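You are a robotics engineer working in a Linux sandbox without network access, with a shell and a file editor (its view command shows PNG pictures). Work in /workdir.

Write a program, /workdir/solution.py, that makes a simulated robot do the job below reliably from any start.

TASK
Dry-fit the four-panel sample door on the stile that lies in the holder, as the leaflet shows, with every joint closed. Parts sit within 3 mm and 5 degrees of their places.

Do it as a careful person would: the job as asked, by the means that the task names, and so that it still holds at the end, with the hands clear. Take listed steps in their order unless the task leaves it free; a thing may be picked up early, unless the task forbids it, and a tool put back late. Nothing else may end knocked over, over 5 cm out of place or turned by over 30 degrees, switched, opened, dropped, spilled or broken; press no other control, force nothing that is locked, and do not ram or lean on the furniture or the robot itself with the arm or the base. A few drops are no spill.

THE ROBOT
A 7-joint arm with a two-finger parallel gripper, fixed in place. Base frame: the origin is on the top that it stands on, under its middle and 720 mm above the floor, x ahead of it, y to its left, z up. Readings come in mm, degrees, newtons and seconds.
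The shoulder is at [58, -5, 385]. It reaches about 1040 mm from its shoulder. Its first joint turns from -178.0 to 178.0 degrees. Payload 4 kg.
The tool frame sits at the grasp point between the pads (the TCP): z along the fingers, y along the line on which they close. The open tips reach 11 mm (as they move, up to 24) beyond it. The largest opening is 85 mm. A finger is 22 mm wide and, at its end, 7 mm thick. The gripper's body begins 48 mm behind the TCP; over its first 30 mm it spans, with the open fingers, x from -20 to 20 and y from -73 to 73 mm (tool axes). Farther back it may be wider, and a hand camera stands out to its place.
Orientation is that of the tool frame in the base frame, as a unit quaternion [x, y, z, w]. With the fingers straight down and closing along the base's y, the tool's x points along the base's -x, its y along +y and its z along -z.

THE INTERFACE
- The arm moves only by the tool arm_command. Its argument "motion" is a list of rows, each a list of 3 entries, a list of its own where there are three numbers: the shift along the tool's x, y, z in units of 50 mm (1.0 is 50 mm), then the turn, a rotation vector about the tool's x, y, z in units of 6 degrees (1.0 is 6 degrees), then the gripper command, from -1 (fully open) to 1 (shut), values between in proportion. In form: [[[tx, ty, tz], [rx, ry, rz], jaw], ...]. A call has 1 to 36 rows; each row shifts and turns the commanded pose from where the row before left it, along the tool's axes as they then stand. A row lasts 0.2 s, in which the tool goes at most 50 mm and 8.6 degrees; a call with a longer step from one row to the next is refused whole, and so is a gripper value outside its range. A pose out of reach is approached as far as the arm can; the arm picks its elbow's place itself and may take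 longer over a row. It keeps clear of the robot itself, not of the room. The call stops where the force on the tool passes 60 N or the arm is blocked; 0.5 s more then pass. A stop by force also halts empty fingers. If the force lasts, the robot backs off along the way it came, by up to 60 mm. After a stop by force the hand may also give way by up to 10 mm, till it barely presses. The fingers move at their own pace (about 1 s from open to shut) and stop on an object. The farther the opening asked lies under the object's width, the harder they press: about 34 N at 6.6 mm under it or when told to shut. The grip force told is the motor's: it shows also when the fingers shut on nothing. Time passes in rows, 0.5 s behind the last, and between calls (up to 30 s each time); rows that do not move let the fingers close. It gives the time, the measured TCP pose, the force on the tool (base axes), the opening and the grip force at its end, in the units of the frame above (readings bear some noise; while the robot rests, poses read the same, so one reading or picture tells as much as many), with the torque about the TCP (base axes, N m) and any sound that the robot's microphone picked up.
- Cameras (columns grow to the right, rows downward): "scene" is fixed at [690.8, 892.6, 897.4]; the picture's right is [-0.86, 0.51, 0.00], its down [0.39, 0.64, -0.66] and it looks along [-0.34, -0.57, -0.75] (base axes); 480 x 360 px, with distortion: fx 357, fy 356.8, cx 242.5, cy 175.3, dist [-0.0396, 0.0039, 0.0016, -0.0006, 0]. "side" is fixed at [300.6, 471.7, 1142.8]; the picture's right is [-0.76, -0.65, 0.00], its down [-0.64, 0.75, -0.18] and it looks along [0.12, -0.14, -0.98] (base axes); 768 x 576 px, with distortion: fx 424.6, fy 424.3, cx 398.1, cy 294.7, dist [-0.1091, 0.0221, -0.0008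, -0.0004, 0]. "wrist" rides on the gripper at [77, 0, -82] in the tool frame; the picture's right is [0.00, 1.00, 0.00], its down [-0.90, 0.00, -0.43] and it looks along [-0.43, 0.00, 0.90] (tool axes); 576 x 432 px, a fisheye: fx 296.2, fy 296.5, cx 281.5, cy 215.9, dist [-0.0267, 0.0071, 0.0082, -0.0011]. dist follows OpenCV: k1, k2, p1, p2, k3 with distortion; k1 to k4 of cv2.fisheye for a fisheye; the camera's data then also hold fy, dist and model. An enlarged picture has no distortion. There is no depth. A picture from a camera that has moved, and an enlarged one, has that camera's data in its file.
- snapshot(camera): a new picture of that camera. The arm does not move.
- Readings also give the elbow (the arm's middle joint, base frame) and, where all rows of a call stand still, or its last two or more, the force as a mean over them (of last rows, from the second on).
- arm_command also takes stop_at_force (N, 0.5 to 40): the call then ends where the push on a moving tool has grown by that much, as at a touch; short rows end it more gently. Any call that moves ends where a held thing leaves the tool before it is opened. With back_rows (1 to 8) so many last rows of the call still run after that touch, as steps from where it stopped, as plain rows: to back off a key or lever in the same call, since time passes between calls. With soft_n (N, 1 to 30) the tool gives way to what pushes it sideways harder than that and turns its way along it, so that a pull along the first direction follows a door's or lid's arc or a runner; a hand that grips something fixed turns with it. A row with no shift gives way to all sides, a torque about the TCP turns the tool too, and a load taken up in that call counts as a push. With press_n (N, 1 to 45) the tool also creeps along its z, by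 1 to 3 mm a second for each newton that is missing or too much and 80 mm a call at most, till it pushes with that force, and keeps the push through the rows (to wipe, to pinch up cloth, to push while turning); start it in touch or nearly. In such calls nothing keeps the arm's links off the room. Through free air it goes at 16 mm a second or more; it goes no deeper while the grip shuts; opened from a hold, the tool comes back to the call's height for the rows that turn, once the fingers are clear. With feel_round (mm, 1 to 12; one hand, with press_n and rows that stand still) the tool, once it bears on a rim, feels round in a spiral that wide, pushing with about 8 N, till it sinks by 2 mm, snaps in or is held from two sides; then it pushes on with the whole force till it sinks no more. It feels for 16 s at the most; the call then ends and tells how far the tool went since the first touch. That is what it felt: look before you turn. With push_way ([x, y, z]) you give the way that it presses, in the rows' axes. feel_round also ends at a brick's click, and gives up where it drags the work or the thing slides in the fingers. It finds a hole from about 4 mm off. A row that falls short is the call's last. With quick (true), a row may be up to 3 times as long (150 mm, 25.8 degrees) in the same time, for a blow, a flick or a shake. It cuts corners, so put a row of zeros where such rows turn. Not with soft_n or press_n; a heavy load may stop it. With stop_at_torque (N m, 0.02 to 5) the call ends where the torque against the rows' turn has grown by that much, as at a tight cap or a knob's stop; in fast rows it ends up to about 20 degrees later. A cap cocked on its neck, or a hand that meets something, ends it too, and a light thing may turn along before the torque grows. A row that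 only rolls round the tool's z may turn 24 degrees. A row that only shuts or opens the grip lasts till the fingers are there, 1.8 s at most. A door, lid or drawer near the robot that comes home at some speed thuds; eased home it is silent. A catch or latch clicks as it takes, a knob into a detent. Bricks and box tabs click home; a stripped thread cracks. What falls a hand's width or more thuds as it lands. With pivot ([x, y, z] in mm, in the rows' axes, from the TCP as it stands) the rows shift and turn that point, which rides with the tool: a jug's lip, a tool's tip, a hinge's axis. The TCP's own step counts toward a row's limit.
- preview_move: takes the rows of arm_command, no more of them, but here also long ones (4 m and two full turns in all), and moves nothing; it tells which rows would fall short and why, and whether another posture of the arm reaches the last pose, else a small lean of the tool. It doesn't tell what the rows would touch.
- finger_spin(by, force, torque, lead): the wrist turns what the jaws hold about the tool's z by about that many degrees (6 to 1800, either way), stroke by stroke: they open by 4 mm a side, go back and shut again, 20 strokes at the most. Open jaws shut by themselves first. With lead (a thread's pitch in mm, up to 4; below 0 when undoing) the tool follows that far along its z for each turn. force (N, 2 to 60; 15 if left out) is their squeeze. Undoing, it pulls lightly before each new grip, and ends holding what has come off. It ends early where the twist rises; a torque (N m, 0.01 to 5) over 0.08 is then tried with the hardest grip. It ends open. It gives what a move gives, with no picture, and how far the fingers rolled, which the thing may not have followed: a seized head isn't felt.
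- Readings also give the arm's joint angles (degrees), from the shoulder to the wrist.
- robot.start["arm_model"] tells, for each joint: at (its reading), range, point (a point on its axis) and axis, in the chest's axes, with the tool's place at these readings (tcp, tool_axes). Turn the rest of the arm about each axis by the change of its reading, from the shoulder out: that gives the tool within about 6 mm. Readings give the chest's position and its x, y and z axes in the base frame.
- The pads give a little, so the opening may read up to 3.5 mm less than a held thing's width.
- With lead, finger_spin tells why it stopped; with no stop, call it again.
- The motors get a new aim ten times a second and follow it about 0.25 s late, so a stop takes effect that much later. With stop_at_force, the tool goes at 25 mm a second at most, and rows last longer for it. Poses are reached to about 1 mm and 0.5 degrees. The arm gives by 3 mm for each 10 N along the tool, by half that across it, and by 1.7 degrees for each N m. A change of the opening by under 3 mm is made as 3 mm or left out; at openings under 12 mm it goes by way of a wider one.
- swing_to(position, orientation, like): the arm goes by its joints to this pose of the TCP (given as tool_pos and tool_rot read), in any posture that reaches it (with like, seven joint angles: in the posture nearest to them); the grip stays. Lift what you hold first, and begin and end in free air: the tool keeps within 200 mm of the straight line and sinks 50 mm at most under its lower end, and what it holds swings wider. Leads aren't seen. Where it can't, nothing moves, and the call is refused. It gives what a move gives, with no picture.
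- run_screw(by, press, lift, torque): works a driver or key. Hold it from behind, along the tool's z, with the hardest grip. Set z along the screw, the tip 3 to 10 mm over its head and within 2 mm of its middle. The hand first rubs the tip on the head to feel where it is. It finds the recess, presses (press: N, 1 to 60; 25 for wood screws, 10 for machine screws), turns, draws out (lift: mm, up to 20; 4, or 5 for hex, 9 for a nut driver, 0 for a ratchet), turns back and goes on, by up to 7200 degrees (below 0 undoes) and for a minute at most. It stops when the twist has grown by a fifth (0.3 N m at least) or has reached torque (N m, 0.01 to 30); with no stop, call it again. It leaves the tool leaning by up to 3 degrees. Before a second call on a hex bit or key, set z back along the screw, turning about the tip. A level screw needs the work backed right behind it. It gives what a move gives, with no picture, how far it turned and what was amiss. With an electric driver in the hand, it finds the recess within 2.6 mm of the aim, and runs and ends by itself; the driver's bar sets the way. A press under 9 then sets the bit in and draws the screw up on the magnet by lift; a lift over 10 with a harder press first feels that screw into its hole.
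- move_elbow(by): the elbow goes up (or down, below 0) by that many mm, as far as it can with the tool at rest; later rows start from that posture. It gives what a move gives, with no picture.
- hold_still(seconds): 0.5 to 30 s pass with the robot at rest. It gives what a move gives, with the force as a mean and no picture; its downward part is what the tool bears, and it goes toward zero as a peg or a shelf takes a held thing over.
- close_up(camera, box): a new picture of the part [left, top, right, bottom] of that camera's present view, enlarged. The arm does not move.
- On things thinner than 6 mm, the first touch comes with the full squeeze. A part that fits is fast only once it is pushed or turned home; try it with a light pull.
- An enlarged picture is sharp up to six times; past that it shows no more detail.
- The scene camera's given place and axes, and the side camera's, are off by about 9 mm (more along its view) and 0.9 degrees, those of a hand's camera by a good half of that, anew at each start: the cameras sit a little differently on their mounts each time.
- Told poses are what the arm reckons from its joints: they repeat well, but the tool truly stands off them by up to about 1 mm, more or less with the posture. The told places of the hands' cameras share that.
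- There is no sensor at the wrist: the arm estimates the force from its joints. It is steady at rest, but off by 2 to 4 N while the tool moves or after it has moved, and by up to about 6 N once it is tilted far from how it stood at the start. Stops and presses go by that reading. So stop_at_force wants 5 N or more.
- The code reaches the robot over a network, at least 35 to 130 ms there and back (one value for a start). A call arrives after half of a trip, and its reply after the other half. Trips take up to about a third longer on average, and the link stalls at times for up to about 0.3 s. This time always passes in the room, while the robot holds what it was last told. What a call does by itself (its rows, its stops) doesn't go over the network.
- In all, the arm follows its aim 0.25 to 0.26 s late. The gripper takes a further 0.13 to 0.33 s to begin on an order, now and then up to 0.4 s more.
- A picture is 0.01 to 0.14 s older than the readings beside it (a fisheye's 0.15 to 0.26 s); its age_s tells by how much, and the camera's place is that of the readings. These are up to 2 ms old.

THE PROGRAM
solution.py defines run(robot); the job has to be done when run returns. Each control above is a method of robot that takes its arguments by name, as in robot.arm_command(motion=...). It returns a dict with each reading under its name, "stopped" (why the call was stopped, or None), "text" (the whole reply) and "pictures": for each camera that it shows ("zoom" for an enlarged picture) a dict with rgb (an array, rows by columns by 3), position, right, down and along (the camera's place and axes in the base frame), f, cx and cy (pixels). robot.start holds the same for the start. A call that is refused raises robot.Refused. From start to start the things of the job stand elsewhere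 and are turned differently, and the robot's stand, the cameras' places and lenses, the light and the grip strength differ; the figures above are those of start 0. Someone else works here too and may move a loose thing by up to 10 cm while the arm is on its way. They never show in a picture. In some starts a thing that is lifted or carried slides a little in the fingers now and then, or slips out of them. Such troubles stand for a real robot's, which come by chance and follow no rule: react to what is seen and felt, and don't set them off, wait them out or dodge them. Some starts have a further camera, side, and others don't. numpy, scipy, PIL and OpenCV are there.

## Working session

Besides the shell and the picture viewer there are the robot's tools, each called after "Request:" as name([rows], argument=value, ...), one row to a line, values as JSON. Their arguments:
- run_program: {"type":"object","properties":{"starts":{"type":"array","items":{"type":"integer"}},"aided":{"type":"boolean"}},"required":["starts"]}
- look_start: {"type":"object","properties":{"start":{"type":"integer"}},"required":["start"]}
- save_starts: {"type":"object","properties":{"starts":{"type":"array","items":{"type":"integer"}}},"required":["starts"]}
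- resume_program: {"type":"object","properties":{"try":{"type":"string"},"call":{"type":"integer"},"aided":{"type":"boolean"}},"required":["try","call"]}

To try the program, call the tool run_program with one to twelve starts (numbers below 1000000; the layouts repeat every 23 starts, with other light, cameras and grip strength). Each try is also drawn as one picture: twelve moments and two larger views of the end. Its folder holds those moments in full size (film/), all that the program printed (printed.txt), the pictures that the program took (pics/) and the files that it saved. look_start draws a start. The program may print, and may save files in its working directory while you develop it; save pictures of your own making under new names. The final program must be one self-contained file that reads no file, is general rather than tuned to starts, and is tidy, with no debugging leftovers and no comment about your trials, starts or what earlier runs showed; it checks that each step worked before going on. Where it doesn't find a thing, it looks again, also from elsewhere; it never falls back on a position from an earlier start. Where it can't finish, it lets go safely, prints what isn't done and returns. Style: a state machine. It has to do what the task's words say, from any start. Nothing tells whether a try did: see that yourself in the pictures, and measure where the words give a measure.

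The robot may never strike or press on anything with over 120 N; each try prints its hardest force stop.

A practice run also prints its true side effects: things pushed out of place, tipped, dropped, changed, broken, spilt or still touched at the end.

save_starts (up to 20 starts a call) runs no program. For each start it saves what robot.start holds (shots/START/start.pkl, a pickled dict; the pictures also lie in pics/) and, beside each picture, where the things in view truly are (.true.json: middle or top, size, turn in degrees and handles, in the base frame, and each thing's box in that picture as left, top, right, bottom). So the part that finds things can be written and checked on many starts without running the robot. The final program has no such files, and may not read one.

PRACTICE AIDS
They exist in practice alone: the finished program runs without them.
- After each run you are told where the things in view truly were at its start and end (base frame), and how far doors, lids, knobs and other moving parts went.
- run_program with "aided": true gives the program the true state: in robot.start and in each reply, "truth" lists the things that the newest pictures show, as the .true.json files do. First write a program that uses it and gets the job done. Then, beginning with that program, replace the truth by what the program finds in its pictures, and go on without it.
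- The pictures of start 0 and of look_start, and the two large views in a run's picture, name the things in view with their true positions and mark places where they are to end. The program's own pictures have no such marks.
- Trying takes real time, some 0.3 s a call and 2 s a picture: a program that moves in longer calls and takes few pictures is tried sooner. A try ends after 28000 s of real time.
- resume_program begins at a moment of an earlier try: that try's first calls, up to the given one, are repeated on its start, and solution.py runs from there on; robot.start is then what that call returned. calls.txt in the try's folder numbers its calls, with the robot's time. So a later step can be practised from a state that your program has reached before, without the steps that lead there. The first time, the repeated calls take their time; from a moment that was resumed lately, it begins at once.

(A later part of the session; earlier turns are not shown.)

```bash
cd /workdir && cat src/e_bench.py src/f_plan.py
```

```text
# ----------------------------------------------------------------------------
# The parts of the door and where things are on the bench
# ----------------------------------------------------------------------------

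HALF_TURNS = [np.eye(4), spin(x=180), spin(z=180), spin(y=180)]
UPRIGHT, ON_END, ON_SIDE = np.eye(4), spin(y=90), spin(x=90)


@dataclasses.dataclass(eq=False)
class Grip:
    """The tool in a part's frame, and the part's axis and width between the fingers."""
    cost: float
    pose: np.ndarray
    axis: int
    width: float

    def holds(self, opening):
        return self.width - 4.5 < opening < self.width + 2.5


@dataclasses.dataclass(eq=False)
class Place:
    """The seat, a slot or a spot: a level frame under a part, and the part's pose in that frame."""
    cost: float
    kind: str
    site: np.ndarray
    rest: np.ndarray

    @property
    def target(self):
        return self.site @ self.rest


class Part:
    """A piece of the door, with its seat in the frame of the stile in the holder."""

    def __init__(self, step, kind, size, shape, x, z):
        self.step, self.kind, self.size, self.shape = step, kind, size, shape
        self.name = f"{size} {kind} (step {step})"
        self.seat = shift(x, 0, z)
        self.tenoned = kind in ("rail", "stile")
        self.twins = HALF_TURNS[:1 if kind == "stile" else 2 if size in ("wide", "narrow") else 4]
        self.gates = self.find_gates()
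        self.clear = self.gates[0] + (0 if self.tenoned else TENON)     # the height at which it clears the door
        self.pose = None        # in the base frame, while that is known
        self.held = None        # in the tool frame, while it is in the fingers
        self.astray = False     # it no longer stands as it was laid out
        self.fitted = False

    def find_gates(self):
        """The heights over its seat at which it has to find an opening."""
        if self.tenoned:
            return [TENON, TENON - GROOVE_DEPTH]
        shoulder = STILE_HEIGHT / 2 + RAIL - self.seat[2, 3] - self.shape.low[2]
        return [shoulder] + [shoulder - GROOVE_DEPTH] * (self.kind == "muntin")

    def resting(self, turn):
        """Its pose over a level frame on which it rests, turned so."""
        return raised(turn, -apply(turn, self.shape.corners())[:, 2].min())

    def fitting_grips(self):
        """Ways to hold it while it goes into the door."""
        if self.kind == "rail":
            return [Grip((lean + 28) / 5, shift(z=RAIL / 2 - 12) @ hand_down(side, lean), 0, RAIL_WIDTH[self.size])
                    for lean in (-28, -18, -8, 4) for side in (-90, 90)] + self.any_grips()
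        half, width = self.shape.high[0], 2 * self.shape.high[1]
        tips = self.shape.high[2] - {"panel": 32, "muntin": 21, "stile": 27}[self.kind]
        grips = []
        for lean, x in itertools.product((0, 10, 15, 20, 25, 30, -12), (0, 15, 24, 31, 38, 45)):
            if x <= (0 if self.kind == "stile" else half - 24):
                pose = shift(x, 0, tips) @ hand_down(0, lean) @ shift(z=-finger_reach(width))
                end_hidden = apply(pose, HAND_CAMERA)[0] < half + 8
                cost = abs(lean) / 8 + x / 20 + 3 * end_hidden
                grips += [Grip(cost, turn @ pose, 1, width) for turn in (UPRIGHT, spin(z=180))]
        return grips

    def any_grips(self):
        """Ways to hold it across either of its narrow sides, from square over it to straight at its end."""
        half, units = self.shape.high, np.eye(3)
        long = int(half.argmax())
        farthest = min(half[long] - 32, 48)
        grips = []
        for axis, side, end in itertools.product({0, 1, 2} - {long}, (1, -1), (1, -1)[:1 + (self.kind == "stile")]):
            deep, frame = 3 - long - axis, np.eye(4)
            frame[:3, :3] = np.column_stack([end * units[long], np.cross(side * units[deep], end * units[long]),
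                                             side * units[deep]])
            for lean, along, shallow in itertools.product((0, 15, 30, 45, 55, 62, 75, 90), (0, 0.5, 1), (0, 7)):
                over_bench = 2 + 11.5 * np.sin(np.radians(lean)) * (lean < 70) - half[deep]
                tips = max(half[deep] - 32, over_bench) + shallow
                if shallow and (tips > half[deep] - 6 or self.kind == "panel"):
                    continue
                for camera in (0, 180):
                    pose = (frame @ shift(along * farthest, 0, tips) @ spin(y=lean) @ hand_down(camera)
                            @ shift(z=-finger_reach(2 * half[axis])))
                    grips.append(Grip(10 + 2 * abs(along - lean / 62) + shallow / 2, pose, axis, 2 * half[axis]))
        return grips


def door_parts():
    """The parts in the order of the leaflet's steps."""
    floor = STILE_HEIGHT / 2 - GROOVE_DEPTH
    core = MUNTIN_HEIGHT - 2 * GROOVE_DEPTH
    parts = [Part(2, "rail", name, RAILS[name], x, (STILE_HEIGHT + RAIL) / 2) for name, x in RAIL_PLACE.items()]
    for step, kind, shapes, z in ((3, "panel", PANELS, floor + PANEL_HEIGHT / 2),
                                  (4, "muntin", MUNTINS, floor + PANEL_HEIGHT + core / 2),
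                                  (5, "panel", PANELS, floor + core + 1.5 * PANEL_HEIGHT)):
        parts += [Part(step, kind, bay, shapes[bay], x, z) for bay, x in BAY_PLACE.items()]
    return parts + [Part(6, "stile", "top", TOP_STILE, 0, STILE_HEIGHT + RAIL)]


class Bench:
    """What is known of the things on the bench."""

    ON_BENCH = (4, 4, 1.5, 0.2, 0.2, 2)

    def __init__(self):
        self.parts = door_parts()
        self.door = None
        self.calibrated = False
        self.fixtures = {ROBOT_PLATE: np.eye(4)}
        self.survey = None
        self.level = None       # the cells of the survey where a part could be put down

    def things(self, *without):
        """Shapes and poses of all that is known, without some parts or shapes."""
        known = list(self.fixtures.items())
        if self.door is not None:
            known += [(STILE, self.door), (HOLDER, at_height(self.door, 0))]
        known += [(p.shape, p.pose) for p in self.parts if p.pose is not None and p not in without]
        return [(shape, pose) for shape, pose in known if shape not in without]

    def near(self, point, *without, within=260):
        return [(shape, pose) for shape, pose in self.things(*without)
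                if shape.distance(apply(inverse(pose), [point]))[0] < within]

    def rails(self):
        return [part for part in self.parts if part.kind == "rail"]

    def loose(self):
        return [part for part in self.parts if not part.fitted]

    def laid_out(self, kind):
        return [part for part in self.loose() if part.kind == kind and not part.astray]

    # -- finding things as they are laid out

    def find_door(self, views, middle):
        """Find the stile in the holder, and which way round it lies."""
        for _, holder in Survey(views, middle, 400).candidates(HOLDER_OUTLINE, 3):
            fits = [Fit([view], STILE, raised(holder, STILE_TOP - STILE_HEIGHT / 2), (6, 6, 5, 0.5, 0.5, 1),
                        [(HOLDER, holder)]) for view in views]
            fits = [fit for fit in fits if fit.score > 0.85 and fit.count > 300]
            darker = sum(mortise_contrast(fit.views[0], fit.pose) for fit in fits)
            if abs(darker) > 20:
                x, y, _ = np.mean([fit.pose[:3, 3] for fit in fits], 0)
                self.door = shift(x, y, STILE_TOP - STILE_HEIGHT / 2) @ spin(z=yaw_of(holder) + 180 * (darker < 0))
                return True
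        return False

    def find_loose_parts(self, views):
        """Find the parts that stand in their racks or on the bench; those that don't show have no pose."""
        self.survey = survey = Survey(views, self.door[:3, 3], 700)
        survey.claim(HOLDER, at_height(self.door, 0))
        before = {part: part.pose for part in self.loose() if not part.astray}
        for part in before:
            part.pose = None
        self.fixtures[LEAFLET] = find_leaflet(survey)
        for kind, rack, outline, slots, floor in (("rail", BLOCK, BLOCK_OUTLINE, BLOCK_SLOTS, 34 - TENON),
                                                  ("panel", STAND, STAND_OUTLINE, STAND_SLOTS, SLOT_FLOOR)):
            places = [self.fixtures.pop(rack, None)] + [pose for _, pose in survey.candidates(outline, 3)]
            pose = self.best_place(rack, places, 0.55)
            if pose is not None:
                self.fixtures[rack] = pose
                self.share_out(self.laid_out(kind), [pose @ shift(0, y, floor) for y in slots])
        flat = self.laid_out("stile") + self.laid_out("muntin")[::-1]
        for part in flat:
            outline = STILE_OUTLINE if part.kind == "stile" else MUNTIN_OUTLINE[part.size]
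            places = [self.along_door(pose) @ part.resting(UPRIGHT) for _, pose in survey.candidates(outline, 12)
                      if survey.stands_free(part.shape, pose)]
            part.pose = self.best_place(part.shape, [before[part]] + places[:4], 0.75)
        self.level = survey.bare | survey.cover([(p.shape, p.pose) for p in flat if p.pose is not None], margin=4)

    def along_door(self, pose):
        """The pose, turned end for end if its x runs against that of the door."""
        return pose @ spin(z=180 * (pose[:3, 0] @ self.door[:3, 0] < 0))

    def best_place(self, shape, places, least):
        fits = [Fit(self.survey.views, shape, pose, self.ON_BENCH, self.near(pose[:3, 3]))
                for pose in places if pose is not None]
        best = max(fits, key=lambda fit: fit.score + fit.support[:2].min(), default=None)
        note("place", [(round(f.score, 2), f.support[:2].round(2)) for f in fits])
        if best is None or best.score < least:
            return None
        self.survey.claim(shape, best.pose)
        return best.pose

    def share_out(self, parts, slots):
        """Tell which of the parts stands in which slot of a rack."""
        if not parts:
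            return
        fits = {shape: [Fit(self.survey.views, shape, raised(slot, shape.high[2]), (1.5, 1.5, 1, 0.7, 0.7, 0.7),
                            self.near(slot[:3, 3])) for slot in slots] for shape in {part.shape for part in parts}}
        scores = np.array([[(fit.score + fit.support[0]) / 2 for fit in fits[part.shape]] for part in parts])
        note("slots", scores.round(2).tolist())
        for i, j in zip(*linear_sum_assignment(-scores)):
            if scores[i, j] > 0.55:
                parts[i].pose = fits[parts[i].shape][j].pose

    # -- finding a part that lies anyhow

    def guess_fallen(self, part, survey, count):
        """Poses of a part that would account for the wood that shows where none should."""
        racks = [(shape, pose) for shape, pose in self.things() if shape in (HOLDER, BLOCK, STAND)]
        others = [(shape, pose) for shape, pose in self.things() if shape in (LEAFLET, ROBOT_PLATE)]
        parts = self.things(part, HOLDER, *self.fixtures)
        maps = wood_maps(survey, parts, racks, others + [(ROBOT_POSTS, np.eye(4))])
        return Hull(survey, maps, self.things(part)).search(part.shape, count)

    def fit_fallen(self, part, views, guesses):
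        """The best fit of a part from these guesses, with each of its sides up in turn."""
        long = np.eye(3)[part.shape.high.argmax()]
        rolls = {"panel": (0,), "muntin": (0, 90)}.get(part.kind, (0, 90, 180, 270)[:8 // max(len(part.twins), 2)])
        others = self.near(guesses[0][:3, 3], part)
        fits = [Fit(views, part.shape, guess @ spin(*(roll * long)), np.r_[4, 4, 4, 2.5 + 4 * long], others)
                for guess in guesses for roll in rolls]
        note("fallen", [(round(f.score, 2), f.count) for f in fits])
        best = max(fits, key=lambda fit: (fit.score - 0.5) * fit.count)
        return Fit(views, part.shape, best.pose, np.r_[2, 2, 2, 1 + long], others)

    # -- where a part can be put

    def seats(self, part):
        rest = part.resting(UPRIGHT)
        site = self.door @ part.seat @ inverse(rest)
        return [Place(0, "seat", site @ spin(z=yaw), rest) for yaw in (0, 180)[:1 + (len(part.twins) == 4)]]

    def parking_places(self, part):
        """Slots and spots in which the part would rest safely."""
        in_slots, on_spots = {"rail": ((), (ON_SIDE, ON_END)),
                              "panel": ((UPRIGHT, ON_END), (ON_SIDE,)),
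                              "muntin": ((ON_END,), (UPRIGHT, ON_SIDE)),
                              "stile": ((), (UPRIGHT, ON_END, ON_SIDE))}[part.kind]
        places = [Place(0, "slot", self.fixtures[STAND] @ shift(0, y, SLOT_FLOOR), part.resting(turn))
                  for turn in in_slots for y in STAND_SLOTS if STAND in self.fixtures]
        places = [place for place in places if clearance(part.shape, place.target, self.things(part, STAND)) > 5]
        for turn in on_spots:
            rest = part.resting(turn)
            places += [Place(cost, "spot", site, rest) for cost, site in self.free_spots(apply(rest, part.shape.high))]
        return [Place(place.cost, place.kind, place.site, part.resting(place.rest @ turn))
                for place in sorted(places, key=lambda place: place.cost) for turn in HALF_TURNS]

    def free_spots(self, corner):
        """(cost, level frame) of bare spots that hold a rectangle with this corner."""
        survey = self.survey
        taken = survey.cover([(p.shape, p.pose) for p in self.parts if p.pose is not None and p.held is None])
        room = survey.CELL * cv2.distanceTransform((self.level & ~taken).astype(np.uint8), cv2.DIST_L2, 5)
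        middles = survey.grid[::4, ::4][room[::4, ::4] > 20]
        outline = np.array(list(itertools.product(*[np.linspace(-1, 1, 9)] * 2, [0]))) * np.abs(corner)
        spots = []
        for yaw in yaw_of(self.door) + np.arange(0, 180, 30):
            cells = np.clip(survey.cells(middles[:, None] + apply(spin(z=yaw), outline)[:, :2]), 0, len(room) - 1)
            margins = room[cells[..., 1], cells[..., 0]].min(1)
            costs = np.where(margins > 10, np.abs(norm(middles) - 450) / 60 + np.maximum(45 - margins, 0) / 8, np.inf)
            for _ in range(4):
                if costs.min(initial=np.inf) < np.inf:
                    middle = middles[costs.argmin()]
                    spots.append((costs.min(), shift(*middle) @ spin(z=yaw)))
                    costs[norm(middles - middle) < 110] = np.inf
        return spots


def mortise_contrast(view, stile):
    """How much darker the groove is where only this way round would have mortises."""
    x = np.r_[np.linspace(-166, -152, 6), np.linspace(-28, -4, 10)]
    points = [apply(stile, np.column_stack([side * x, 0 * x, 0 * x + 12])) for side in (1, -1)]
    seen = view.sees(points[0], []) & view.sees(points[1], [])
    if not seen.any():
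        return 0.0
    mortise, groove = (view.sample(view.project(p[seen]), 0.7).mean() for p in points)
    return float(groove - mortise)


def groove_evidence(fit):
    """Above zero if a rail's groove shows on the side where its fit has it, below zero if on the other."""
    evidence = 0.0
    for view, (sign, pose) in itertools.product(fit.views, ((1, fit.pose), (-1, fit.pose @ spin(z=180)))):
        probe = Probe(view, fit.shape, pose, fit.others, 4)
        x, y, _ = np.abs(fit.shape.points[probe.index]).T
        in_groove = (y < GROOVE / 2 + 0.1) & (x > fit.shape.high[0] - GROOVE_DEPTH - 0.1)
        evidence += sign * (probe.match(np.zeros(6), 1.0)[1][in_groove] - 0.2).sum()
    note("groove", evidence)
    return evidence


# ----------------------------------------------------------------------------
# Planning: a grip that takes a part to its seat, or to a place on the way there
# ----------------------------------------------------------------------------

@dataclasses.dataclass
class Plan:
    cost: float
    grip: Grip
    place: Place
    short: float = 0.0          # how far above the place the hand has to let go
    source: np.ndarray = None   # the pose of the part that the grip refers to
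    aside: float = 0.0          # how far off centre the open hand comes down


def opening_for(grip, aside=0.0):
    return min(grip.width + (24 if grip.width > 35 else 16) + 2 * abs(aside), Arm.FULL_OPENING)


class Planner:
    """Searches the grips of a part, and the places where it could be put down and taken anew."""

    MOST_TILT = 63.0
    MOST_STOPS = 3

    def __init__(self, arm, bench, part):
        self.arm, self.bench, self.part = arm, bench, part
        self.things = bench.things(part) + [(ROBOT_POSTS, np.eye(4))]
        self.onward = functools.cache(self.onward)
        self.route_from = functools.cache(self.route_from)

    def fitting_grips(self):
        return sorted(self.part.fitting_grips(), key=lambda grip: grip.cost)

    def all_grips(self):
        return sorted(self.part.any_grips(), key=lambda grip: grip.cost)

    def places(self):
        return self.bench.parking_places(self.part)

    def plan(self):
        """The first leg of the way with the fewest stops from where the part is to its seat."""
        routes = (self.route(self.part.pose, stops) for stops in range(self.MOST_STOPS + 1))
        return next(filter(None, routes), None)

    def parking(self, grip):
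        """Where to put the part down from the grip in which it is."""
        return next(filter(None, (self.onward(grip, stops) for stops in (1, 2))), None)

    def route(self, pose, stops):
        best = None
        for grip, twin in itertools.product(self.all_grips if stops else self.fitting_grips, self.part.twins):
            if best and grip.cost >= best.cost:
                break
            source = pose @ twin
            onward = self.within_reach(source @ grip.pose) and self.onward(grip, stops)
            if not onward or best and onward.cost >= best.cost:
                continue
            for aside in (0, 4, -4, 9, -9):
                cost = onward.cost + abs(aside) + self.hand_cost(source, grip, aside, least_gap=1)
                if cost < (best.cost if best else np.inf):
                    best = dataclasses.replace(onward, cost=cost, source=source, aside=aside)
                if cost < np.inf:
                    break
        return best

    def route_from(self, place, stops):
        return self.route(place.target, stops)

    def onward(self, grip, stops):
        """The best place for a part in this grip, if the seat is to come after so many stops."""
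        plans = self.stopovers(grip, stops) if stops else self.seatings(grip)
        return min(itertools.islice(plans, 4), key=lambda plan: plan.cost, default=None)

    def seatings(self, grip):
        for place in self.bench.seats(self.part):
            if self.arm.room(raised(place.target, self.part.clear + 30) @ grip.pose) < 2:
                continue
            for short in range(0, 40, 3) if self.part.step in (3, 4) else (0,):
                cost = grip.cost + short + self.hand_cost(raised(place.target, short), grip)
                if cost < np.inf:
                    yield Plan(cost, grip, place, short)
                    break

    def stopovers(self, grip, stops):
        for place in self.places:
            rest = self.within_reach(place.target @ grip.pose) and self.route_from(place, stops - 1)
            cost = self.hand_cost(place.target, grip) if rest else np.inf
            if cost < np.inf:
                yield Plan(grip.cost + place.cost + cost + rest.cost, grip, place)

    def within_reach(self, tool):
        return (tilt_of(tool) < self.MOST_TILT and abs(tool[2, 1]) < 0.7
                and self.arm.room(tool, raised(tool, 70), raised(tool, 140)) > 2)

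    def hand_cost(self, pose, grip, aside=0.0, least_gap=3.0):
        """How tight it is for the hand at a part with this pose; infinite if it can't get there."""
        tool = pose @ grip.pose @ shift(y=aside)
        if not self.within_reach(tool):
            return np.inf
        opened, shut = hand_shape(round(opening_for(grip, aside))), hand_shape(round(grip.width))
        if min(apply(tool, np.vstack(hand.solids))[:, 2].min() for hand in (opened, shut)) < 1:
            return np.inf
        forearm = self.arm.forearm(tool)
        if any(shape.distance(apply(inverse(place), forearm)).min() < 55 for shape, place in self.things):
            return np.inf
        gap = clearance(shut, tool, self.things, 5.0)
        for back in (0, 20, 55):
            if gap >= least_gap:
                gap = clearance(opened, withdrawn(tool, back), [(self.part.shape, pose)] + self.things, gap)
        if gap < least_gap:
            return np.inf
        return (1.5 * max(4 - gap, 0) + 0.4 * max(20 - self.arm.room(tool, raised(tool, 70)), 0)
                + (max(tilt_of(tool) - 30, 0) / 12) ** 2)
```

```bash
cd /workdir && cat src/g_steer.py && sed -n 1,290p src/h_job.py
```

```text
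# ----------------------------------------------------------------------------
# Steering a held part into its place
# ----------------------------------------------------------------------------

class Steering:
    """Takes a held part down over a place, and learns on the way by how much the arm misses."""

    TOUCH = 10.0        # N: ends a move that should meet nothing
    DEPTH = 3.6         # how far a part is eased into an opening

    def __init__(self, arm, part, grip, place, aside):
        self.arm, self.part, self.grip, self.place, self.aside = arm, part, grip, place, np.array(aside)
        self.half_length = np.abs(place.rest[0, :3]) @ part.shape.high
        self.trim = self.last_trim = np.zeros(6)

    def misfit(self):
        """The twist from the place to the held part, taken at its foot."""
        return between(self.place.site, self.arm.pose @ self.part.held @ inverse(self.place.rest))

    def height(self):
        return self.misfit()[2]

    def higher_end(self):
        misfit = self.misfit()
        return misfit[2] + np.radians(abs(misfit[4])) * self.half_length

    def steer(self, height, gain=(0.5, 0.5, 0.3, 0, 0, 0), **options):
        """Take the part's foot to a height over the place; gives what is missing."""
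        goal = np.r_[self.aside, height, 0, 0, 0]
        tool = self.place.site @ from_twist(goal + self.trim) @ self.place.rest @ inverse(self.part.held)
        self.arm.follow([tool], step=6, turn=1.5, rest=2, **options)
        if not self.grip.holds(self.arm.opening):
            raise Trouble("the part slipped out")
        error = goal - self.misfit()
        self.last_trim, self.trim = self.trim, np.clip(self.trim + np.multiply(gain, error), -2, 2)
        note("      steer", goal[:3].round(1), error.round(2), self.arm.force.round(1))
        return error

    def sink(self, height, **options):
        self.steer(height, (0.3, 0.3, 0, 0, 0, 0), **options)

    def square_up(self, height):
        """Turn the part in free air until it stands as it should."""
        slack = np.array([0.5, 1.5, 1]) * np.r_[1, [min(np.degrees(0.35 / self.half_length), 0.4)] * 2]
        for count in range(14):
            error = self.steer(height, (0.5,) * 6)
            if (np.abs(error[3:]) < slack * (1 + count / 14)).all():
                self.trim[3:] = self.last_trim[3:]
                break

    def ease_in(self, gate):
        """Line the part up just over an opening and ease it in; False if the hand is held up."""
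        if self.height() > gate + 14:
            self.steer(gate + 8, stop_at_force=self.TOUCH)
            if self.arm.stopped:
                return False
        height = min(self.height(), gate + 8)
        for count in range(8):
            height = max(height - 2.5, min(height, gate + 2.2) - 0.1)
            error = self.steer(height)
            if height < gate + 2.4 and norm(error[:2]) < 0.3 + 0.04 * count:
                break
        self.trim[:2] = self.last_trim[:2]
        self.sink(gate - 0.8)
        self.sink(gate - self.DEPTH)
        return not self.arm.stopped and self.height() < gate - self.DEPTH / 2

    def lower(self, short, force):
        """Go down until the part bears with this force, or is that far short of its place."""
        for height in np.r_[np.arange(self.height() - 30, short + 8, -30), short or -3.5]:
            self.sink(height, stop_at_force=force)
            if self.arm.stopped:
                break
        note("seated at", self.misfit().round(2), self.arm.force, self.arm.stopped)


# ----------------------------------------------------------------------------
# The job
# ----------------------------------------------------------------------------

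State = enum.Enum("State", "FIND_DOOR CALIBRATE SURVEY HUNT CHOOSE APPROACH GRASP CARRY ALIGN ENTER LOWER "
                           "RELEASE INSPECT PRESS PARK SET_DOWN RECOVER GIVE_UP CLEAR END")


class Job:
    """The state machine: each state is the method of that name and returns the next state."""

    HAND_HEIGHT = 245.0     # of the empty hand over the bench while it travels
    CLEAR_HEIGHT = 310.0    # and where it may swing freely
    CARRY_HEIGHT = 65.0     # least height of a carried part
    HOVER = 22.0            # of a part over its first opening
    OPEN_JOINT = 1.8        # a joint that gapes by more is pressed home
    NUDGES = ((0, 0), (0, 0), (0, 1), (0, -1), (0.9, 0), (-0.9, 0),     # offsets along and across the door to try,
              (0, 0), (0, 1.8), (0, -1.8), (2, 0), (-2, 0))             # in turn, where a part does not go in
    LOOKOUTS = ((0, -40), (-90, 110), (80, -130), (40, 40))
    MOST_TRIES = 30

    def __init__(self, robot):
        self.robot = robot
        self.arm = Arm(robot)
        self.bench = Bench()
        self.part = self.plan = self.steering = None
        self.tries = collections.Counter()

    def run(self):
        state = State.FIND_DOOR
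        while state is not State.END:
            if self.count(state) > self.MOST_TRIES and state not in (State.GIVE_UP, State.CLEAR):
                state = State.GIVE_UP
            note("==", state.name, self.part.name if self.part else "", self.arm.reply["t"], self.arm.reply["joint angles"])
            try:
                state = getattr(self, state.name.lower())()
            except (Trouble, self.robot.Refused) as trouble:
                print(f"{state.name}: {trouble}")
                state = {State.GIVE_UP: State.CLEAR, State.CLEAR: State.END}.get(state, State.RECOVER)
        left = ", ".join(part.name for part in self.bench.loose())
        print(f"Not done, still to fit: {left}." if left else "The door is fitted, with every joint closed.")

    def count(self, event):
        """How often this has now happened with the present part."""
        self.tries[event, self.part] += 1
        return self.tries[event, self.part]

    def carrying(self):
        return self.part is not None and self.part.held is not None

    # -- getting about and looking

    def hand_points(self):
        return hand_shape(round(self.arm.opening)).points

    def travel(self, goal, step=30.0):
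        """Go up, over everything on the way and down to the goal; a carried part stays as low as it can."""
        arm, body = self.arm, self.hand_points()
        arm.anchors = {}
        if self.carrying():
            relief, floor = Relief(self.bench.things(self.part)), self.CARRY_HEIGHT
            body = np.vstack([body, apply(self.part.held, self.part.shape.points)])
            way = [arm.aim] + arm.way_to(at_height(goal, arm.aim[2, 3]), 0.8 * step, 5.5)
        else:
            relief, floor = Relief(self.bench.things()), self.HAND_HEIGHT
            way = [arm.aim] + arm.way_to(goal, 0.9 * step, 7.5)
        heights = np.array([tool[2, 3] + relief.lift(apply(tool, body), floor) for tool in way])
        heights = np.maximum(heights, np.r_[heights[1:], 0])
        heights = np.maximum.accumulate(heights) if self.carrying() else np.maximum(heights, np.r_[0, heights[:-1]])
        arm.move(*map(at_height, way, heights), goal, step=step, turn=8)
        if arm.strayed() and not self.carrying():
            self.rise()
            arm.move(goal)
        arm.raise_elbow()

    def rise(self):
        """Take the empty hand up, well clear of everything, and the arm to its usual posture."""
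        arm = self.arm
        arm.move(raised(arm.aim, Relief(self.bench.things()).lift(apply(arm.aim, self.hand_points()), self.CLEAR_HEIGHT)))
        if arm.strayed():
            arm.unwind()

    def look_from(self, *tools):
        """Go to the first of these poses that is well within reach, and stay over the things there."""
        relief = Relief(self.bench.things())
        tools = [raised(tool, relief.lift(apply(tool, self.hand_points()))) for tool in tools]
        tool = max(tools, key=lambda tool: min(self.arm.room(tool), 10))
        if self.arm.room(tool) < 0:
            return False
        self.travel(tool, step=45)
        return True

    def overlook(self, points):
        """Pictures of the bench round some points, from high up."""
        arm, views = self.arm, []
        for point in points:
            yaws = [arm.bearing(point) + turn for turn in (0, -45, 45, -90, 90)]
            if self.look_from(*(arm.looking_at(apply(spin(z=yaw), (40, 0, 0)) + (*point[:2], 0), yaw, lean, 500, 25 - lean)
                                for yaw in yaws for lean in (12, 20, 28, 2, -8))):
                views.append(arm.snapshot())
        return views

    def look_round(self, point, radius):
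        """Enlarged pictures of a place from all the sides that the arm can get to."""
        arm, views = self.arm, []
        for turn, leans in ((-90, (-3, 8, 18)), (0, (-3, 8, 18)), (0, (35, 25)), (90, (-3, 8, 18))):
            yaw = arm.bearing(point) + turn
            if self.look_from(*(arm.looking_at(point, yaw, lean, 370, 8 + max(lean - 20, 0)) for lean in leans)):
                views.append(arm.close_up(point + radius * np.vstack([np.eye(3), -np.eye(3)])))
        return views

    def measure(self, views, shape, guess, spread, *without, pivot=(0, 0, 0)):
        """Fit a shape among the other things."""
        fit = Fit(views, shape, guess, spread, self.bench.near(apply(guess, pivot), *without), pivot)
        note("   fit", between(guess, fit.pose).round(2), "sup", fit.support.round(2), "seen", fit.seen.round(),
             "score", round(fit.score, 2), fit=fit)
        return fit

    def anchor(self, camera, views, shape, pose, spread, *without, pivot):
        """Shift a camera, till the hand next travels, so that it shows a thing where that is taken to be."""
        if self.carrying():
            without += (self.part,)
            for view in views:
                view.blockers.append((self.part.shape, view.hand @ self.part.held, 0.6))
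        fit = self.measure(views, shape, pose, spread, *without, pivot=pivot)
        if fit.score < 0.6 or fit.count < 30:
            return False
        self.arm.anchors[camera] = pose @ inverse(fit.pose)
        for view in views:
            view.pose = self.arm.anchors[camera] @ view.pose
        return True

    # -- finding things

    def find_door(self):
        """Look for the holder in the fixed picture, or else all round with the hand camera."""
        if self.count("door") == 1:
            views = [self.arm.snapshot("scene")]
        else:
            views = self.overlook([apply(spin(z=yaw), (420, 0, 0)) for yaw in (-60, -20, 20, 60)])
        for _, holder in Survey(views).candidates(HOLDER_OUTLINE, 3):
            views = self.overlook([apply(holder, (x, 0, 0)) for x in (-120, 120)])
            if self.bench.find_door(views, holder[:3, 3]):
                return State.CALIBRATE
        return State.FIND_DOOR if self.tries["door", None] < 3 else State.GIVE_UP

    def calibrate(self):
        """Find how the hand camera sits, and the door's exact place, from six views of its ends."""
        arm, bench = self.arm, self.bench
        sightings = []
        for x, turn, lean, distance in ((180, -80, 10, 230), (180, 0, 25, 420), (180, 80, 10, 330),
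                                        (-170, 80, 10, 330), (-170, 0, -15, 420), (-170, -80, 10, 330)):
            point = apply(bench.door, (x, 0, 20))
            yaw = arm.bearing(point) + turn
            if self.look_from(*(arm.looking_at(point, yaw, lean + extra, distance) for extra in (0, -12, 12, -24))):
                sightings.append((arm.close_up(apply(bench.door, slab(120, 30, 0, 20, x))), (x, 0, 20)))
        mount, door = np.eye(4), bench.door
        for spread in ((5, 0.8), (1.2, 0.2)):
            for view, _ in sightings:
                view.pose = view.told @ mount
            fits = [self.measure([view], STILE, door, np.repeat(spread, 3), STILE, pivot=pivot)
                    for view, pivot in sightings]
            mount, door, agreeing = calibrate([fit for fit in fits if fit.score > 0.6], bench.door)
            note("mount", twist_of(mount).round(2), "door", twist_of(door).round(2), agreeing)
        if agreeing < 4:
            return State.FIND_DOOR
        arm.mounts["wrist"], bench.door, bench.calibrated = mount, door, True
        return State.SURVEY

    def survey(self):
        """Find the loose parts; each time that one stays missing, look from elsewhere."""
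        x, y = self.LOOKOUTS[(self.tries[State.SURVEY, self.part] - 1) % len(self.LOOKOUTS)]
        views = self.overlook([apply(self.bench.door, (x + along, y, 0)) for along in (-380, -170, 0, 170, 380)])
        note("survey", job=self, views=views)
        self.bench.find_loose_parts(views)
        note([(p.name, None if p.pose is None else twist_of(p.pose).round(1).tolist()) for p in self.bench.loose()])
        if "scene" not in self.arm.mounts:
            self.calibrate_scene()
        return State.HUNT if any(part.pose is None for part in self.bench.loose()) else State.CHOOSE

    def calibrate_scene(self):
        """Find how the fixed camera sits, from the things that the hand camera has found."""
        arm, door = self.arm, self.bench.door
        things, view = assembly(self.bench.things(ROBOT_PLATE, LEAFLET), 4.0), arm.snapshot("scene")
        eye = view.told[:3, 3]
        fit = Fit([view], things, np.eye(4), (9, 9, 9, 0.9, 0.9, 0.9), pivot=eye)
        note("scene coarse", fit.score, fit.count)
        views = [arm.close_up(apply(fit.pose @ door, slab(220, 200, -30, 60, x, -30)), 0, "scene")
                 for x in (-330, -110, 110, 330)]
        for spread in (5, 3):
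            fit = Fit(views, things, fit.pose, np.repeat((spread, spread / 15), 3), pivot=eye)
        note("scene", twist_of(inverse(view.told) @ inverse(fit.pose) @ view.told), fit.score, fit.count)
        if fit.score > 0.65:
            arm.mounts["scene"] = inverse(view.told) @ inverse(fit.pose) @ view.told

    def hunt(self):
        """Find the parts that have fallen, wherever and however they lie."""
        bench = self.bench
        missing = [part for part in bench.loose() if part.pose is None]
        for part in sorted(missing, key=lambda part: -part.shape.high.prod()):
            for guess in bench.guess_fallen(part, bench.survey, 1):
                views = self.look_round(guess[:3, 3], part.shape.high.max() + 45)
                note("hunt", part.name, twist_of(guess).round(), job=self, views=views)
                guesses = bench.guess_fallen(part, Survey(views + bench.survey.views, guess[:3, 3], 450), 3)
                fit = bench.fit_fallen(part, views, guesses) if views and guesses else None
                if fit and fit.score > 0.65:
                    note("found", twist_of(fit.pose).round(1), fit.score, fit.support.round(2), fit=fit)
                    part.pose, part.astray = bench.along_door(fit.pose) if part.kind == "stile" else fit.pose, True
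        return State.CHOOSE

    def choose(self):
        """Take up the next part in the leaflet's order: within a step, first what lies astray."""
        loose = self.bench.loose()
        if not loose:
            return State.CLEAR
        due = [part for part in loose if part.step == loose[0].step]
        if any(part.pose is None for part in due):
            return State.SURVEY if self.count("missing") < 2 * len(self.LOOKOUTS) else State.GIVE_UP
        self.part = max(due, key=lambda part: (part.astray, part.seat[0, 3] * (part.kind == "rail")))
        return State.APPROACH

    def not_there(self):
        """The part is not where it was thought to be."""
        self.part.pose = None
        self.part.astray |= self.count("not there") > 2
        return State.SURVEY

    # -- picking up

    def approach(self):
        """Plan a grip, and look at the part from over it."""
        part, arm = self.part, self.arm
        self.plan = plan = Planner(arm, self.bench, part).plan()
        if plan is None:
            print(f"No grip on the {part.name} is within reach.")
            return self.not_there() if self.count("no grip") < 3 else State.GIVE_UP
        part.pose = plan.source
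        note("plan", round(plan.cost, 1), twist_of(plan.grip.pose).round(), plan.grip.axis, "aside", plan.aside, "short", plan.short,
             plan.place.kind, twist_of(plan.place.target).round(), "tilts", tilt_of(part.pose @ plan.grip.pose), tilt_of(plan.place.target @ plan.grip.pose))
        arm.set_jaw(opening_for(plan.grip, plan.aside))
        tool = part.pose @ plan.grip.pose
        above = raised(tool, {"rail": 75, "stile": 335}.get(part.kind, 150))
        if part.kind != "rail" and tilt_of(tool) < 31:
            above = shift(*(0.7 * (part.pose[:3, 3] - apply(above, HAND_CAMERA))[:2])) @ above
        if not self.look_from(above, raised(tool, 150), raised(tool, 70)):
            raise Trouble("the part is out of reach")
        view = arm.close_up(apply(part.pose, part.shape.points), 14)
        fit = self.measure([view], part.shape, part.pose, self.spread_of_rest((3, 3, 1.5, 0.7, 0.3, 1.5)), part)
        if fit.score < 0.6 or fit.support[:3][fit.seen[:3] > 6].min(initial=1) < 0.4:
            return self.not_there()
        part.pose = fit.pose
        if part.kind == "rail" and len(part.twins) == 2 and not part.astray and groove_evidence(fit) < 0:
            part.pose = fit.pose @ spin(z=180)
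            return State.APPROACH
        return State.GRASP

    def spread_of_rest(self, upright):
        """How far off the part's pose may be; given for a part that stands upright."""
        if self.part.astray:
            return np.repeat(0.6 * np.reshape(upright, (2, 3)).max(1), 3)
        return upright

    def grasp(self):
        """Look once more from near by, take the part and lift it."""
        part, arm, plan = self.part, self.arm, self.plan
        offset = plan.grip.pose @ shift(y=plan.aside)
        near = withdrawn(part.pose @ offset, 60)
        arm.move(at_height(near, max(arm.aim[2, 3], near[2, 3])), near)
        view = arm.close_up(apply(part.pose, part.shape.points))
        fit = self.measure([view], part.shape, part.pose, self.spread_of_rest((1, 1, 0.7, 0.3, 0.2, 0.5)), part)
        if fit.score < 0.6:
            return self.not_there()
        part.pose = fit.pose
        tool = part.pose @ offset
        arm.follow([withdrawn(tool, 50), tool], step=10, stop_at_force=Steering.TOUCH)
        if norm(between(tool, arm.pose)[:3]) > 5:
            raise Trouble("the hand met something on its way down")
        arm.follow([raised(arm.aim, 1.5)] * bool(arm.stopped), rest=0)
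        arm.grip(0)
        note("opening", arm.opening, "force", arm.force, "off", between(tool, arm.pose).round(2))
        if not plan.grip.holds(arm.opening):
            raise Trouble("the grip missed")
        part.held = shift(y=plan.aside) @ inverse(arm.pose) @ part.pose
        if not self.look_in_hand(1.0 if part.astray else 0.3):
            part.held = None
            raise Trouble("the part is not in the fingers as it should be")
        arm.move(raised(arm.aim, 35), step=5, stop_at_force=20)
        return State.CARRY
```

```bash
cd /workdir && sed -n 290,545p src/h_job.py; cat dev/ed.py dev/note.py dev/x_drop.py dev/drop.sh dev/sum.sh
```

```text
        return State.CARRY

    def look_in_hand(self, slide=1.0):
        """Find how the part sits in the fingers, where it may have slid or swung; False if it doesn't show."""
        part, arm, grip = self.part, self.arm, self.plan.grip
        view = arm.close_up(apply(arm.pose @ part.held, part.shape.points), 18)
        tool = view.hand
        closing, plumb = np.eye(3)[grip.axis], np.abs((tool @ part.held)[2, :3])
        spread = np.r_[np.maximum(2 - 0.8 * closing, 4 * plumb), 2.5 * closing + (1 - closing) * (0.7 - 0.3 * plumb)]
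        spread = np.minimum(spread, np.maximum(slide * spread, (1.2, 1.2, 1.2, 0.6, 0.6, 0.6)))
        pivot = apply(inverse(part.held), (0, 0, 5))
        for swing, sag in ((0, 0), (0, 10), (7, 4), (-7, 4), (15, 4), (-15, 4), (0, 20), (25, 4), (-25, 4)):
            guess = raised(tool @ shift(z=5) @ spin(y=swing) @ shift(z=-5) @ part.held, -sag)
            fit = self.measure([view], part.shape, guess, spread, part, pivot=pivot)
            if fit.score > 0.72:
                if "scene" in arm.anchors:
                    both = self.measure([view] + self.scene_views(fit.pose), part.shape, fit.pose,
                                        (1.5, 1, 1.5, 0.7, 1, 0.4), part)
                    fit = both if both.score > 0.72 else fit
                part.pose, part.held = fit.pose, inverse(tool) @ fit.pose
                note("   in hand", twist_of(grip.pose @ part.held).round(2))
                return True
        return False

    def scene_views(self, pose, below=0.0):
        """Enlarged pictures from the fixed camera of the part in some pose, and of what is round and below it."""
        corners = apply(pose, self.part.shape.corners() * 1.1)
        halves = [corners[:4], corners[4:]] if self.part.kind == "stile" else [corners]
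        return [self.arm.close_up(np.vstack([half, half - (0, 0, below)]), 6, "scene") for half in halves]

    # -- carrying and fitting

    def gates(self):
        """The heights over its place at which the part has to find an opening."""
        return {"seat": self.part.gates, "slot": [SLOT_TOP - SLOT_FLOOR], "spot": []}[self.plan.place.kind]

    def clear_height(self):
        return self.part.clear if self.plan.place.kind == "seat" else sum(self.gates())

    def hover(self):
        """The tool pose that holds the part a little above all that is at its place."""
        return raised(self.plan.place.target, self.clear_height() + self.HOVER) @ inverse(self.part.held)

    def carry(self):
        self.travel(self.hover())
        return State.ALIGN

    def rail_views(self):
        """Pictures of the tops of the rails: the one ahead of the hand, or for the top stile all three."""
        part, arm, hover = self.part, self.arm, self.hover()
        camera, views = hover @ arm.camera, []
        rails = sorted(self.bench.rails(), key=lambda rail: norm(rail.pose[:2, 3] - camera[:2, 3]))
        if part.kind != "stile":
            rails = [max((rail for rail in rails if abs(rail.seat[0, 3] - part.seat[0, 3]) < 120),
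                         key=lambda rail: (rail.pose[:3, 3] - hover[:3, 3]) @ hover[:3, 0])]
        for rail in rails:
            if part.kind == "stile":
                top = apply(rail.pose, (0, 0, 80))
                rays = [camera[:3, :3] @ (side * 0.4, -0.12, 1) for side in (-1, 1)]
                tools = [shift(*(top - camera[:3, 3] - ray * (top[2] - camera[2, 3]) / ray[2])) @ hover
                         for ray in rays]
                arm.move(max(tools, key=lambda tool: min(arm.room(tool), 10)), rest=2)
            views.append(arm.close_up(apply(rail.pose, slab(RAIL_WIDTH[rail.size], THICK, 50, 94))))
        if part.kind == "stile":
            arm.move(hover)
        return views

    def sight_place(self):
        """Set both cameras right on what the part is to go into; False if neither shows it."""
        part, arm, bench, place = self.part, self.arm, self.bench, self.plan.place
        mouth = place.site[:3, 3] + (0, 0, self.gates()[0])
        if place.kind == "slot":
            shape, pose, same = STAND, bench.fixtures[STAND], [STAND]
            views = [arm.close_up(apply(place.site, slab(150, 130, -12, 8)))]
        elif part.kind == "rail":
            shape, pose, same = STILE, bench.door, [STILE]
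            views = [arm.close_up(mouth + apply(spin(z=yaw_of(pose)), slab(RAIL_WIDTH[part.size] + 50, THICK, -10, 10)))]
        else:
            shape, pose, same, views = RAIL_TOPS, bench.door, bench.rails(), self.rail_views()
        yaw = 0.7 if place.kind == "slot" else 0.3 if part.kind == "stile" else 0.05
        spread, pivot = (1.5, 1.5, 0.6, 0.1, 0.05, yaw), apply(inverse(pose), mouth)
        self.anchor("wrist", views, shape, pose, spread, *same, pivot=pivot)
        if "scene" in arm.mounts:
            views = self.scene_views(raised(place.target, self.gates()[0] + 25), 55)
            self.anchor("scene", views, shape, pose, spread, *same, pivot=pivot)
        return bool(arm.anchors)

    def align(self):
        """See the part and its place with the hand turned as it now is, and square the part up over it."""
        part, place = self.part, self.plan.place
        self.arm.anchors = {}
        if not self.look_in_hand():
            return State.SET_DOWN
        if place.kind != "spot":
            if self.sight_place():
                self.look_in_hand()
            elif self.count("unseen") > 3:
                return State.SET_DOWN
        nudge = self.NUDGES[self.tries["blocked", part] % len(self.NUDGES)]
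        self.steering = Steering(self.arm, part, self.plan.grip, place, nudge)
        self.steering.square_up(self.clear_height() + 12)
        return State.ENTER

    def enter(self):
        """Ease the part through its openings; where it is held up, lift it and start anew."""
        steering = self.steering
        for gate in self.gates():
            entered = steering.ease_in(gate)
            if entered and self.part.kind != "rail":
                self.look_in_hand(0.5)
                entered = steering.higher_end() < gate - (1.0 if "scene" in self.arm.anchors else 0.0)
                note("   higher end", round(steering.higher_end() - gate, 2), steering.misfit())
            if not entered:
                note("BLOCKED at", steering.misfit().round(2), gate, self.arm.force)
                self.arm.follow([raised(self.arm.aim, self.clear_height() + self.HOVER - steering.height())], step=4)
                return State.ALIGN if self.count("blocked") % len(self.NUDGES) else State.PARK
        return State.LOWER

    def lower(self):
        self.steering.aside *= self.part.tenoned
        self.steering.lower(self.plan.short, 12 if self.plan.place.kind == "seat" else 7)
        return State.RELEASE

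    def let_go(self):
        arm = self.arm
        arm.follow([at_height(arm.aim, arm.pose[2, 3])], rest=0)
        arm.grip(min(self.plan.grip.width + 16, Arm.FULL_OPENING))
        self.part.pose, self.part.held = arm.pose @ self.part.held, None
        self.part.astray = True
        arm.move(withdrawn(arm.aim, 60), step=10)

    def release(self):
        self.let_go()
        return State.INSPECT if self.plan.place.kind == "seat" else State.CHOOSE

    # -- checking

    def find_in_door(self):
        """The pose of the part at or over its seat, if it shows there."""
        part, arm, bench = self.part, self.arm, self.bench
        seat = part.pose = bench.door @ part.seat
        shape, same = (STILE, [STILE]) if part.kind == "rail" else (FRAME, [STILE, *bench.rails()])
        region = np.vstack([apply(seat, part.shape.corners() * 1.2), apply(bench.door, [(part.seat[0, 3], 0, 10)])])
        views = []
        for sides, leans in (((90, -90, 0, 180), (20, 10, 30)), ((-90, 90), (-30, -20, -8)), ((-55, -125), (-30, -8))):
            if not self.look_from(*(arm.looking_at(seat[:3, 3], yaw_of(seat) + side, lean, 300, 5)
                                    for side in sides for lean in leans)):
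                continue
            shots = {"wrist": [arm.close_up(region)]}
            if "scene" in arm.mounts:
                shots["scene"] = self.scene_views(seat, 25)
            for camera, new in shots.items():
                if self.anchor(camera, new, shape, bench.door, (1, 1, 0.7, 0.1, 0.05, 0.05), *same, pivot=part.seat[:3, 3]):
                    views += new
            best = None
            for rise in np.arange(0, part.clear + 6, 12) if len(views) > 1 else ():
                fit = self.measure(views, part.shape, raised(seat, rise), (1, 0.7, 4, 0.4, 1, 0.3), part)
                best = fit if best is None or fit.score > best.score else best
                if best.score > 0.85:
                    break
            if best and best.score > 0.75 and best.covariance[2, 2] < 0.1:
                return best.pose
        return None

    def inspect(self):
        """See that the part is home; else press it there, take it anew or go looking for it."""
        part = self.part
        part.pose, seat = self.find_in_door(), self.bench.door @ part.seat
        if part.pose is None:
            return State.SURVEY
        ends = apply(inverse(seat) @ part.pose, [(side * part.shape.high[0], 0, 0) for side in (-1, 1)])
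        gap, presses = ends[:, 2].max(), self.tries[State.PRESS, part]
        note("gap", ends[:, 2].round(2))
        if gap < self.OPEN_JOINT + min(0.4 * presses, 1.0):
            part.fitted, part.pose = True, self.bench.door @ part.seat
            return State.CHOOSE
        if gap < part.gates[-1] - 2 and self.count("open joint") % 4:
            return State.PRESS
        return State.APPROACH

    def press(self):
        """Push the part home with the shut fingers, toward the end that stands higher."""
        part, arm = self.part, self.arm
        half, _, top = part.shape.high
        point = apply(part.pose, (np.clip(part.pose[2, 0] * half, -0.6, 0.6) * half * (part.kind != "rail"), 0, top))
        gap = point[2] - (self.bench.door @ part.seat)[2, 3] - top
        planner = Planner(arm, self.bench, part)
        tools = [shift(*point) @ hand_down(yaw_of(self.bench.door) + side, lean) @ shift(z=-finger_reach(0))
                 for lean in (0, 12, 24, -12) for side in (0, 180, 90, -90)]
        tool = next((tool for tool in tools if planner.within_reach(tool)
                     and clearance(hand_shape(0), raised(tool, -gap), planner.things) > 3), None)
        if tool is None:
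            return State.APPROACH
        arm.set_jaw(0)
        self.travel(raised(tool, 15))
        arm.follow([raised(tool, -gap - 12)], step=5, stop_at_force=25)
        arm.move(raised(arm.aim, 40), step=10)
        return State.INSPECT

    # -- when something goes wrong

    def park(self):
        """Put a part that will not go in down somewhere, so as to take it anew."""
        part, grip = self.part, self.plan.grip
        plan = Planner(self.arm, self.bench, part).parking(Grip(0, inverse(part.held), grip.axis, grip.width))
        self.plan = plan or self.plan
        return State.CARRY

    def set_down(self):
        """Lower the part, turned as it is, onto the barest spot within reach, and let go."""
        part, arm = self.part, self.arm
        corners = apply(arm.aim @ part.held, part.shape.corners())
        reach = (corners.max(0) - corners.min(0)) / 2
        for _, site in sorted(self.bench.free_spots((*[norm(reach[:2]) / 2] * 2, 0)), key=lambda spot: spot[0]):
            tool = shift(*(site[:3, 3] - corners.mean(0) + (0, 0, reach[2]))) @ arm.aim
            if arm.room(tool, raised(tool, 250)) > 2 and clearance(hand_shape(85), tool, self.bench.things(part)) > 5:
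                self.travel(raised(tool, 45))
                break
        arm.follow([at_height(arm.aim, 0)], step=5, stop_at_force=8)
        self.let_go()
        part.pose = None
        return State.SURVEY

    def recover(self):
        """Back off; carry on if the part is still in the fingers, else see where things now are."""
        part, arm = self.part, self.arm
        arm.wait(1.5)
        if self.carrying() and self.plan.grip.holds(arm.opening):
            arm.follow([raised(arm.aim, 25)], step=5, stop_at_force=25)
            return State.CARRY if self.count("hitch") % 4 else State.SET_DOWN
        over_seat = self.carrying() and norm((self.bench.door @ part.seat - arm.pose @ part.held)[:2, 3]) < 25
        if self.carrying():
            part.pose, part.held, part.astray = None, None, True
        if self.plan is not None:
            arm.grip(opening_for(self.plan.grip, self.plan.aside))
        arm.follow([withdrawn(arm.aim, 40)], step=10)
        self.rise()
        if not self.bench.calibrated:
            return State.FIND_DOOR
        return State.INSPECT if over_seat else State.SURVEY

    def give_up(self):
        if self.carrying():
            self.set_down()
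        return State.CLEAR

    def clear(self):
        """Take the hand well clear of the door."""
        self.rise()
        return State.END


def run(robot):
    Job(robot).run()
def rep(f,a,b,n=1):
    p='/workdir/src/'+[x for x in __import__('os').listdir('/workdir/src') if x.startswith(f+'_')][0]; s=open(p).read()
    assert s.count(a)>=1,(f,a)
    assert n!=1 or s.count(a)==1,('many',f,a)
    open(p,'w').write(s.replace(a,b))
def cut(f,a,b,new):
    p='/workdir/src/'+[x for x in __import__('os').listdir('/workdir/src') if x.startswith(f+'_')][0]; s=open(p).read()
    i=s.index(a); j=s.index(b,i) if b else len(s)
    open(p,'w').write(s[:i]+new+s[j:])


import pickle
_n=[0]
np.set_printoptions(precision=2,suppress=True,linewidth=200)
def _shape(s):
    for k,v in globals().items():
        if v is s: return k
        if isinstance(v,dict) and k.isupper():
            for kk,vv in v.items():
                if vv is s: return '%s[%r]'%(k,kk)
    return s.solids
def _view(v):
    d={k:x for k,x in v.__dict__.items() if k not in('rgb','blurred','unblocked','blockers')}
    d['jpg']=cv2.imencode('.jpg',v.rgb.astype(np.uint8),[1,96])[1]
    d['blockers']=[(_shape(s),p,m) for s,p,m in v.blockers]
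    return d
def note(*a,fit=None,job=None,views=None):
    if job is not None:
        _n[0]+=1; a=a+('#%d'%_n[0],); b=job.bench
        with open('job%03d.pkl'%_n[0],'wb') as f:
            pickle.dump(dict(views=[_view(v) for v in views],door=b.door,mount=job.arm.mounts,fixtures={_shape(k):v for k,v in b.fixtures.items()},
                parts=[(p.pose,p.astray,p.fitted) for p in b.parts],reply={k:v for k,v in job.arm.reply.items() if k!='pictures'}),f)
    if fit is not None:
        _n[0]+=1; a=a+('#%d'%_n[0],)
        with open('fit%03d.pkl'%_n[0],'wb') as f:
            pickle.dump(dict(views=[_view(v) for v in fit.views],shape=_shape(fit.shape),guess=fit.guess,pose=fit.pose,basis=fit.basis,
                         others=[(_shape(s),p) for s,p in fit.others]),f)
    with open('log.txt','a') as f: print(*a,file=f)

import random as _random
class _Proxy:
    def __init__(s,robot): s.r=robot; s.row=None; s.open=0
    def __getattr__(s,k): return getattr(s.r,k)
    def arm_command(s,motion,**o):
        if s.row is None: return s.r.arm_command(motion=motion,**o)
        if s.row>=len(motion)-1 and len(motion)==36:
            s.row-=len(motion); s.row=max(s.row,0); return s.r.arm_command(motion=motion,**o)
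        k=min(s.row,len(motion)-1); s.row=None
        m=[list(r) for r in motion[:k+3]]
        for r in m[k:]: r[2]=s.open
        m+=[[[0,0,0],[0,0,0],s.open]]*3
        s.r.arm_command(motion=m)
        rep=dict(s.r.arm_command(motion=[[[0,0,0],[0,0,0],1.0]]*5)); rep['stopped']='INDUCED DROP at row %d'%k
        return rep
_carry=Job.carry
def _dcarry(self):
    R=self._rng; p=self.part
    if self.tries['induced',p]<DROP_MOST and R.random()<DROP_P.get(p.kind,0):
        self.tries['induced',p]+=1
        self.robot.row=R.choice(DROP_ROWS)
        self.robot.open=float(np.clip(1-2*(self.plan.grip.width+25)/85,-1,1))
        note('INDUCE',p.name,self.robot.row)
    return _carry(self)
Job.carry=_dcarry
def run(robot):
    j=Job(_Proxy(robot)); j._rng=_random.Random(int(abs(robot.start['pictures']['scene']['position'][0])*1000)+DROP_SEED); j.run()
# usage: drop.sh "dict" most seed [rows]
cd /workdir
echo "DROP_P=$1; DROP_MOST=$2; DROP_SEED=$3; DROP_ROWS=${4:-(0,0,0,1,1,2,2,3,4,6,9,13)}" > /tmp/dropcfg.py
sh build.sh dev/x_drop.py /tmp/dropcfg.py
for d in /workdir/runs/$1*; do echo "#### $d"; grep -n "BLOCKED\|== GIVE\|== PRESS\|== PARK\|== SET_DOWN\|^found\|^INDUCE\|^unw\|spot\|slot \|^fallen" $d/log.txt | sed 's/  */ /g' | cut -c1-${2:-130} | head -${3:-30}; grep -h "^gap" $d/log.txt | tr -d '\n' | sed 's/gap//g; s/  */ /g' | cut -c1-200; echo; grep -v INDUCED $d/printed.txt | cut -c1-110 | uniq -c | head -8; done
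```

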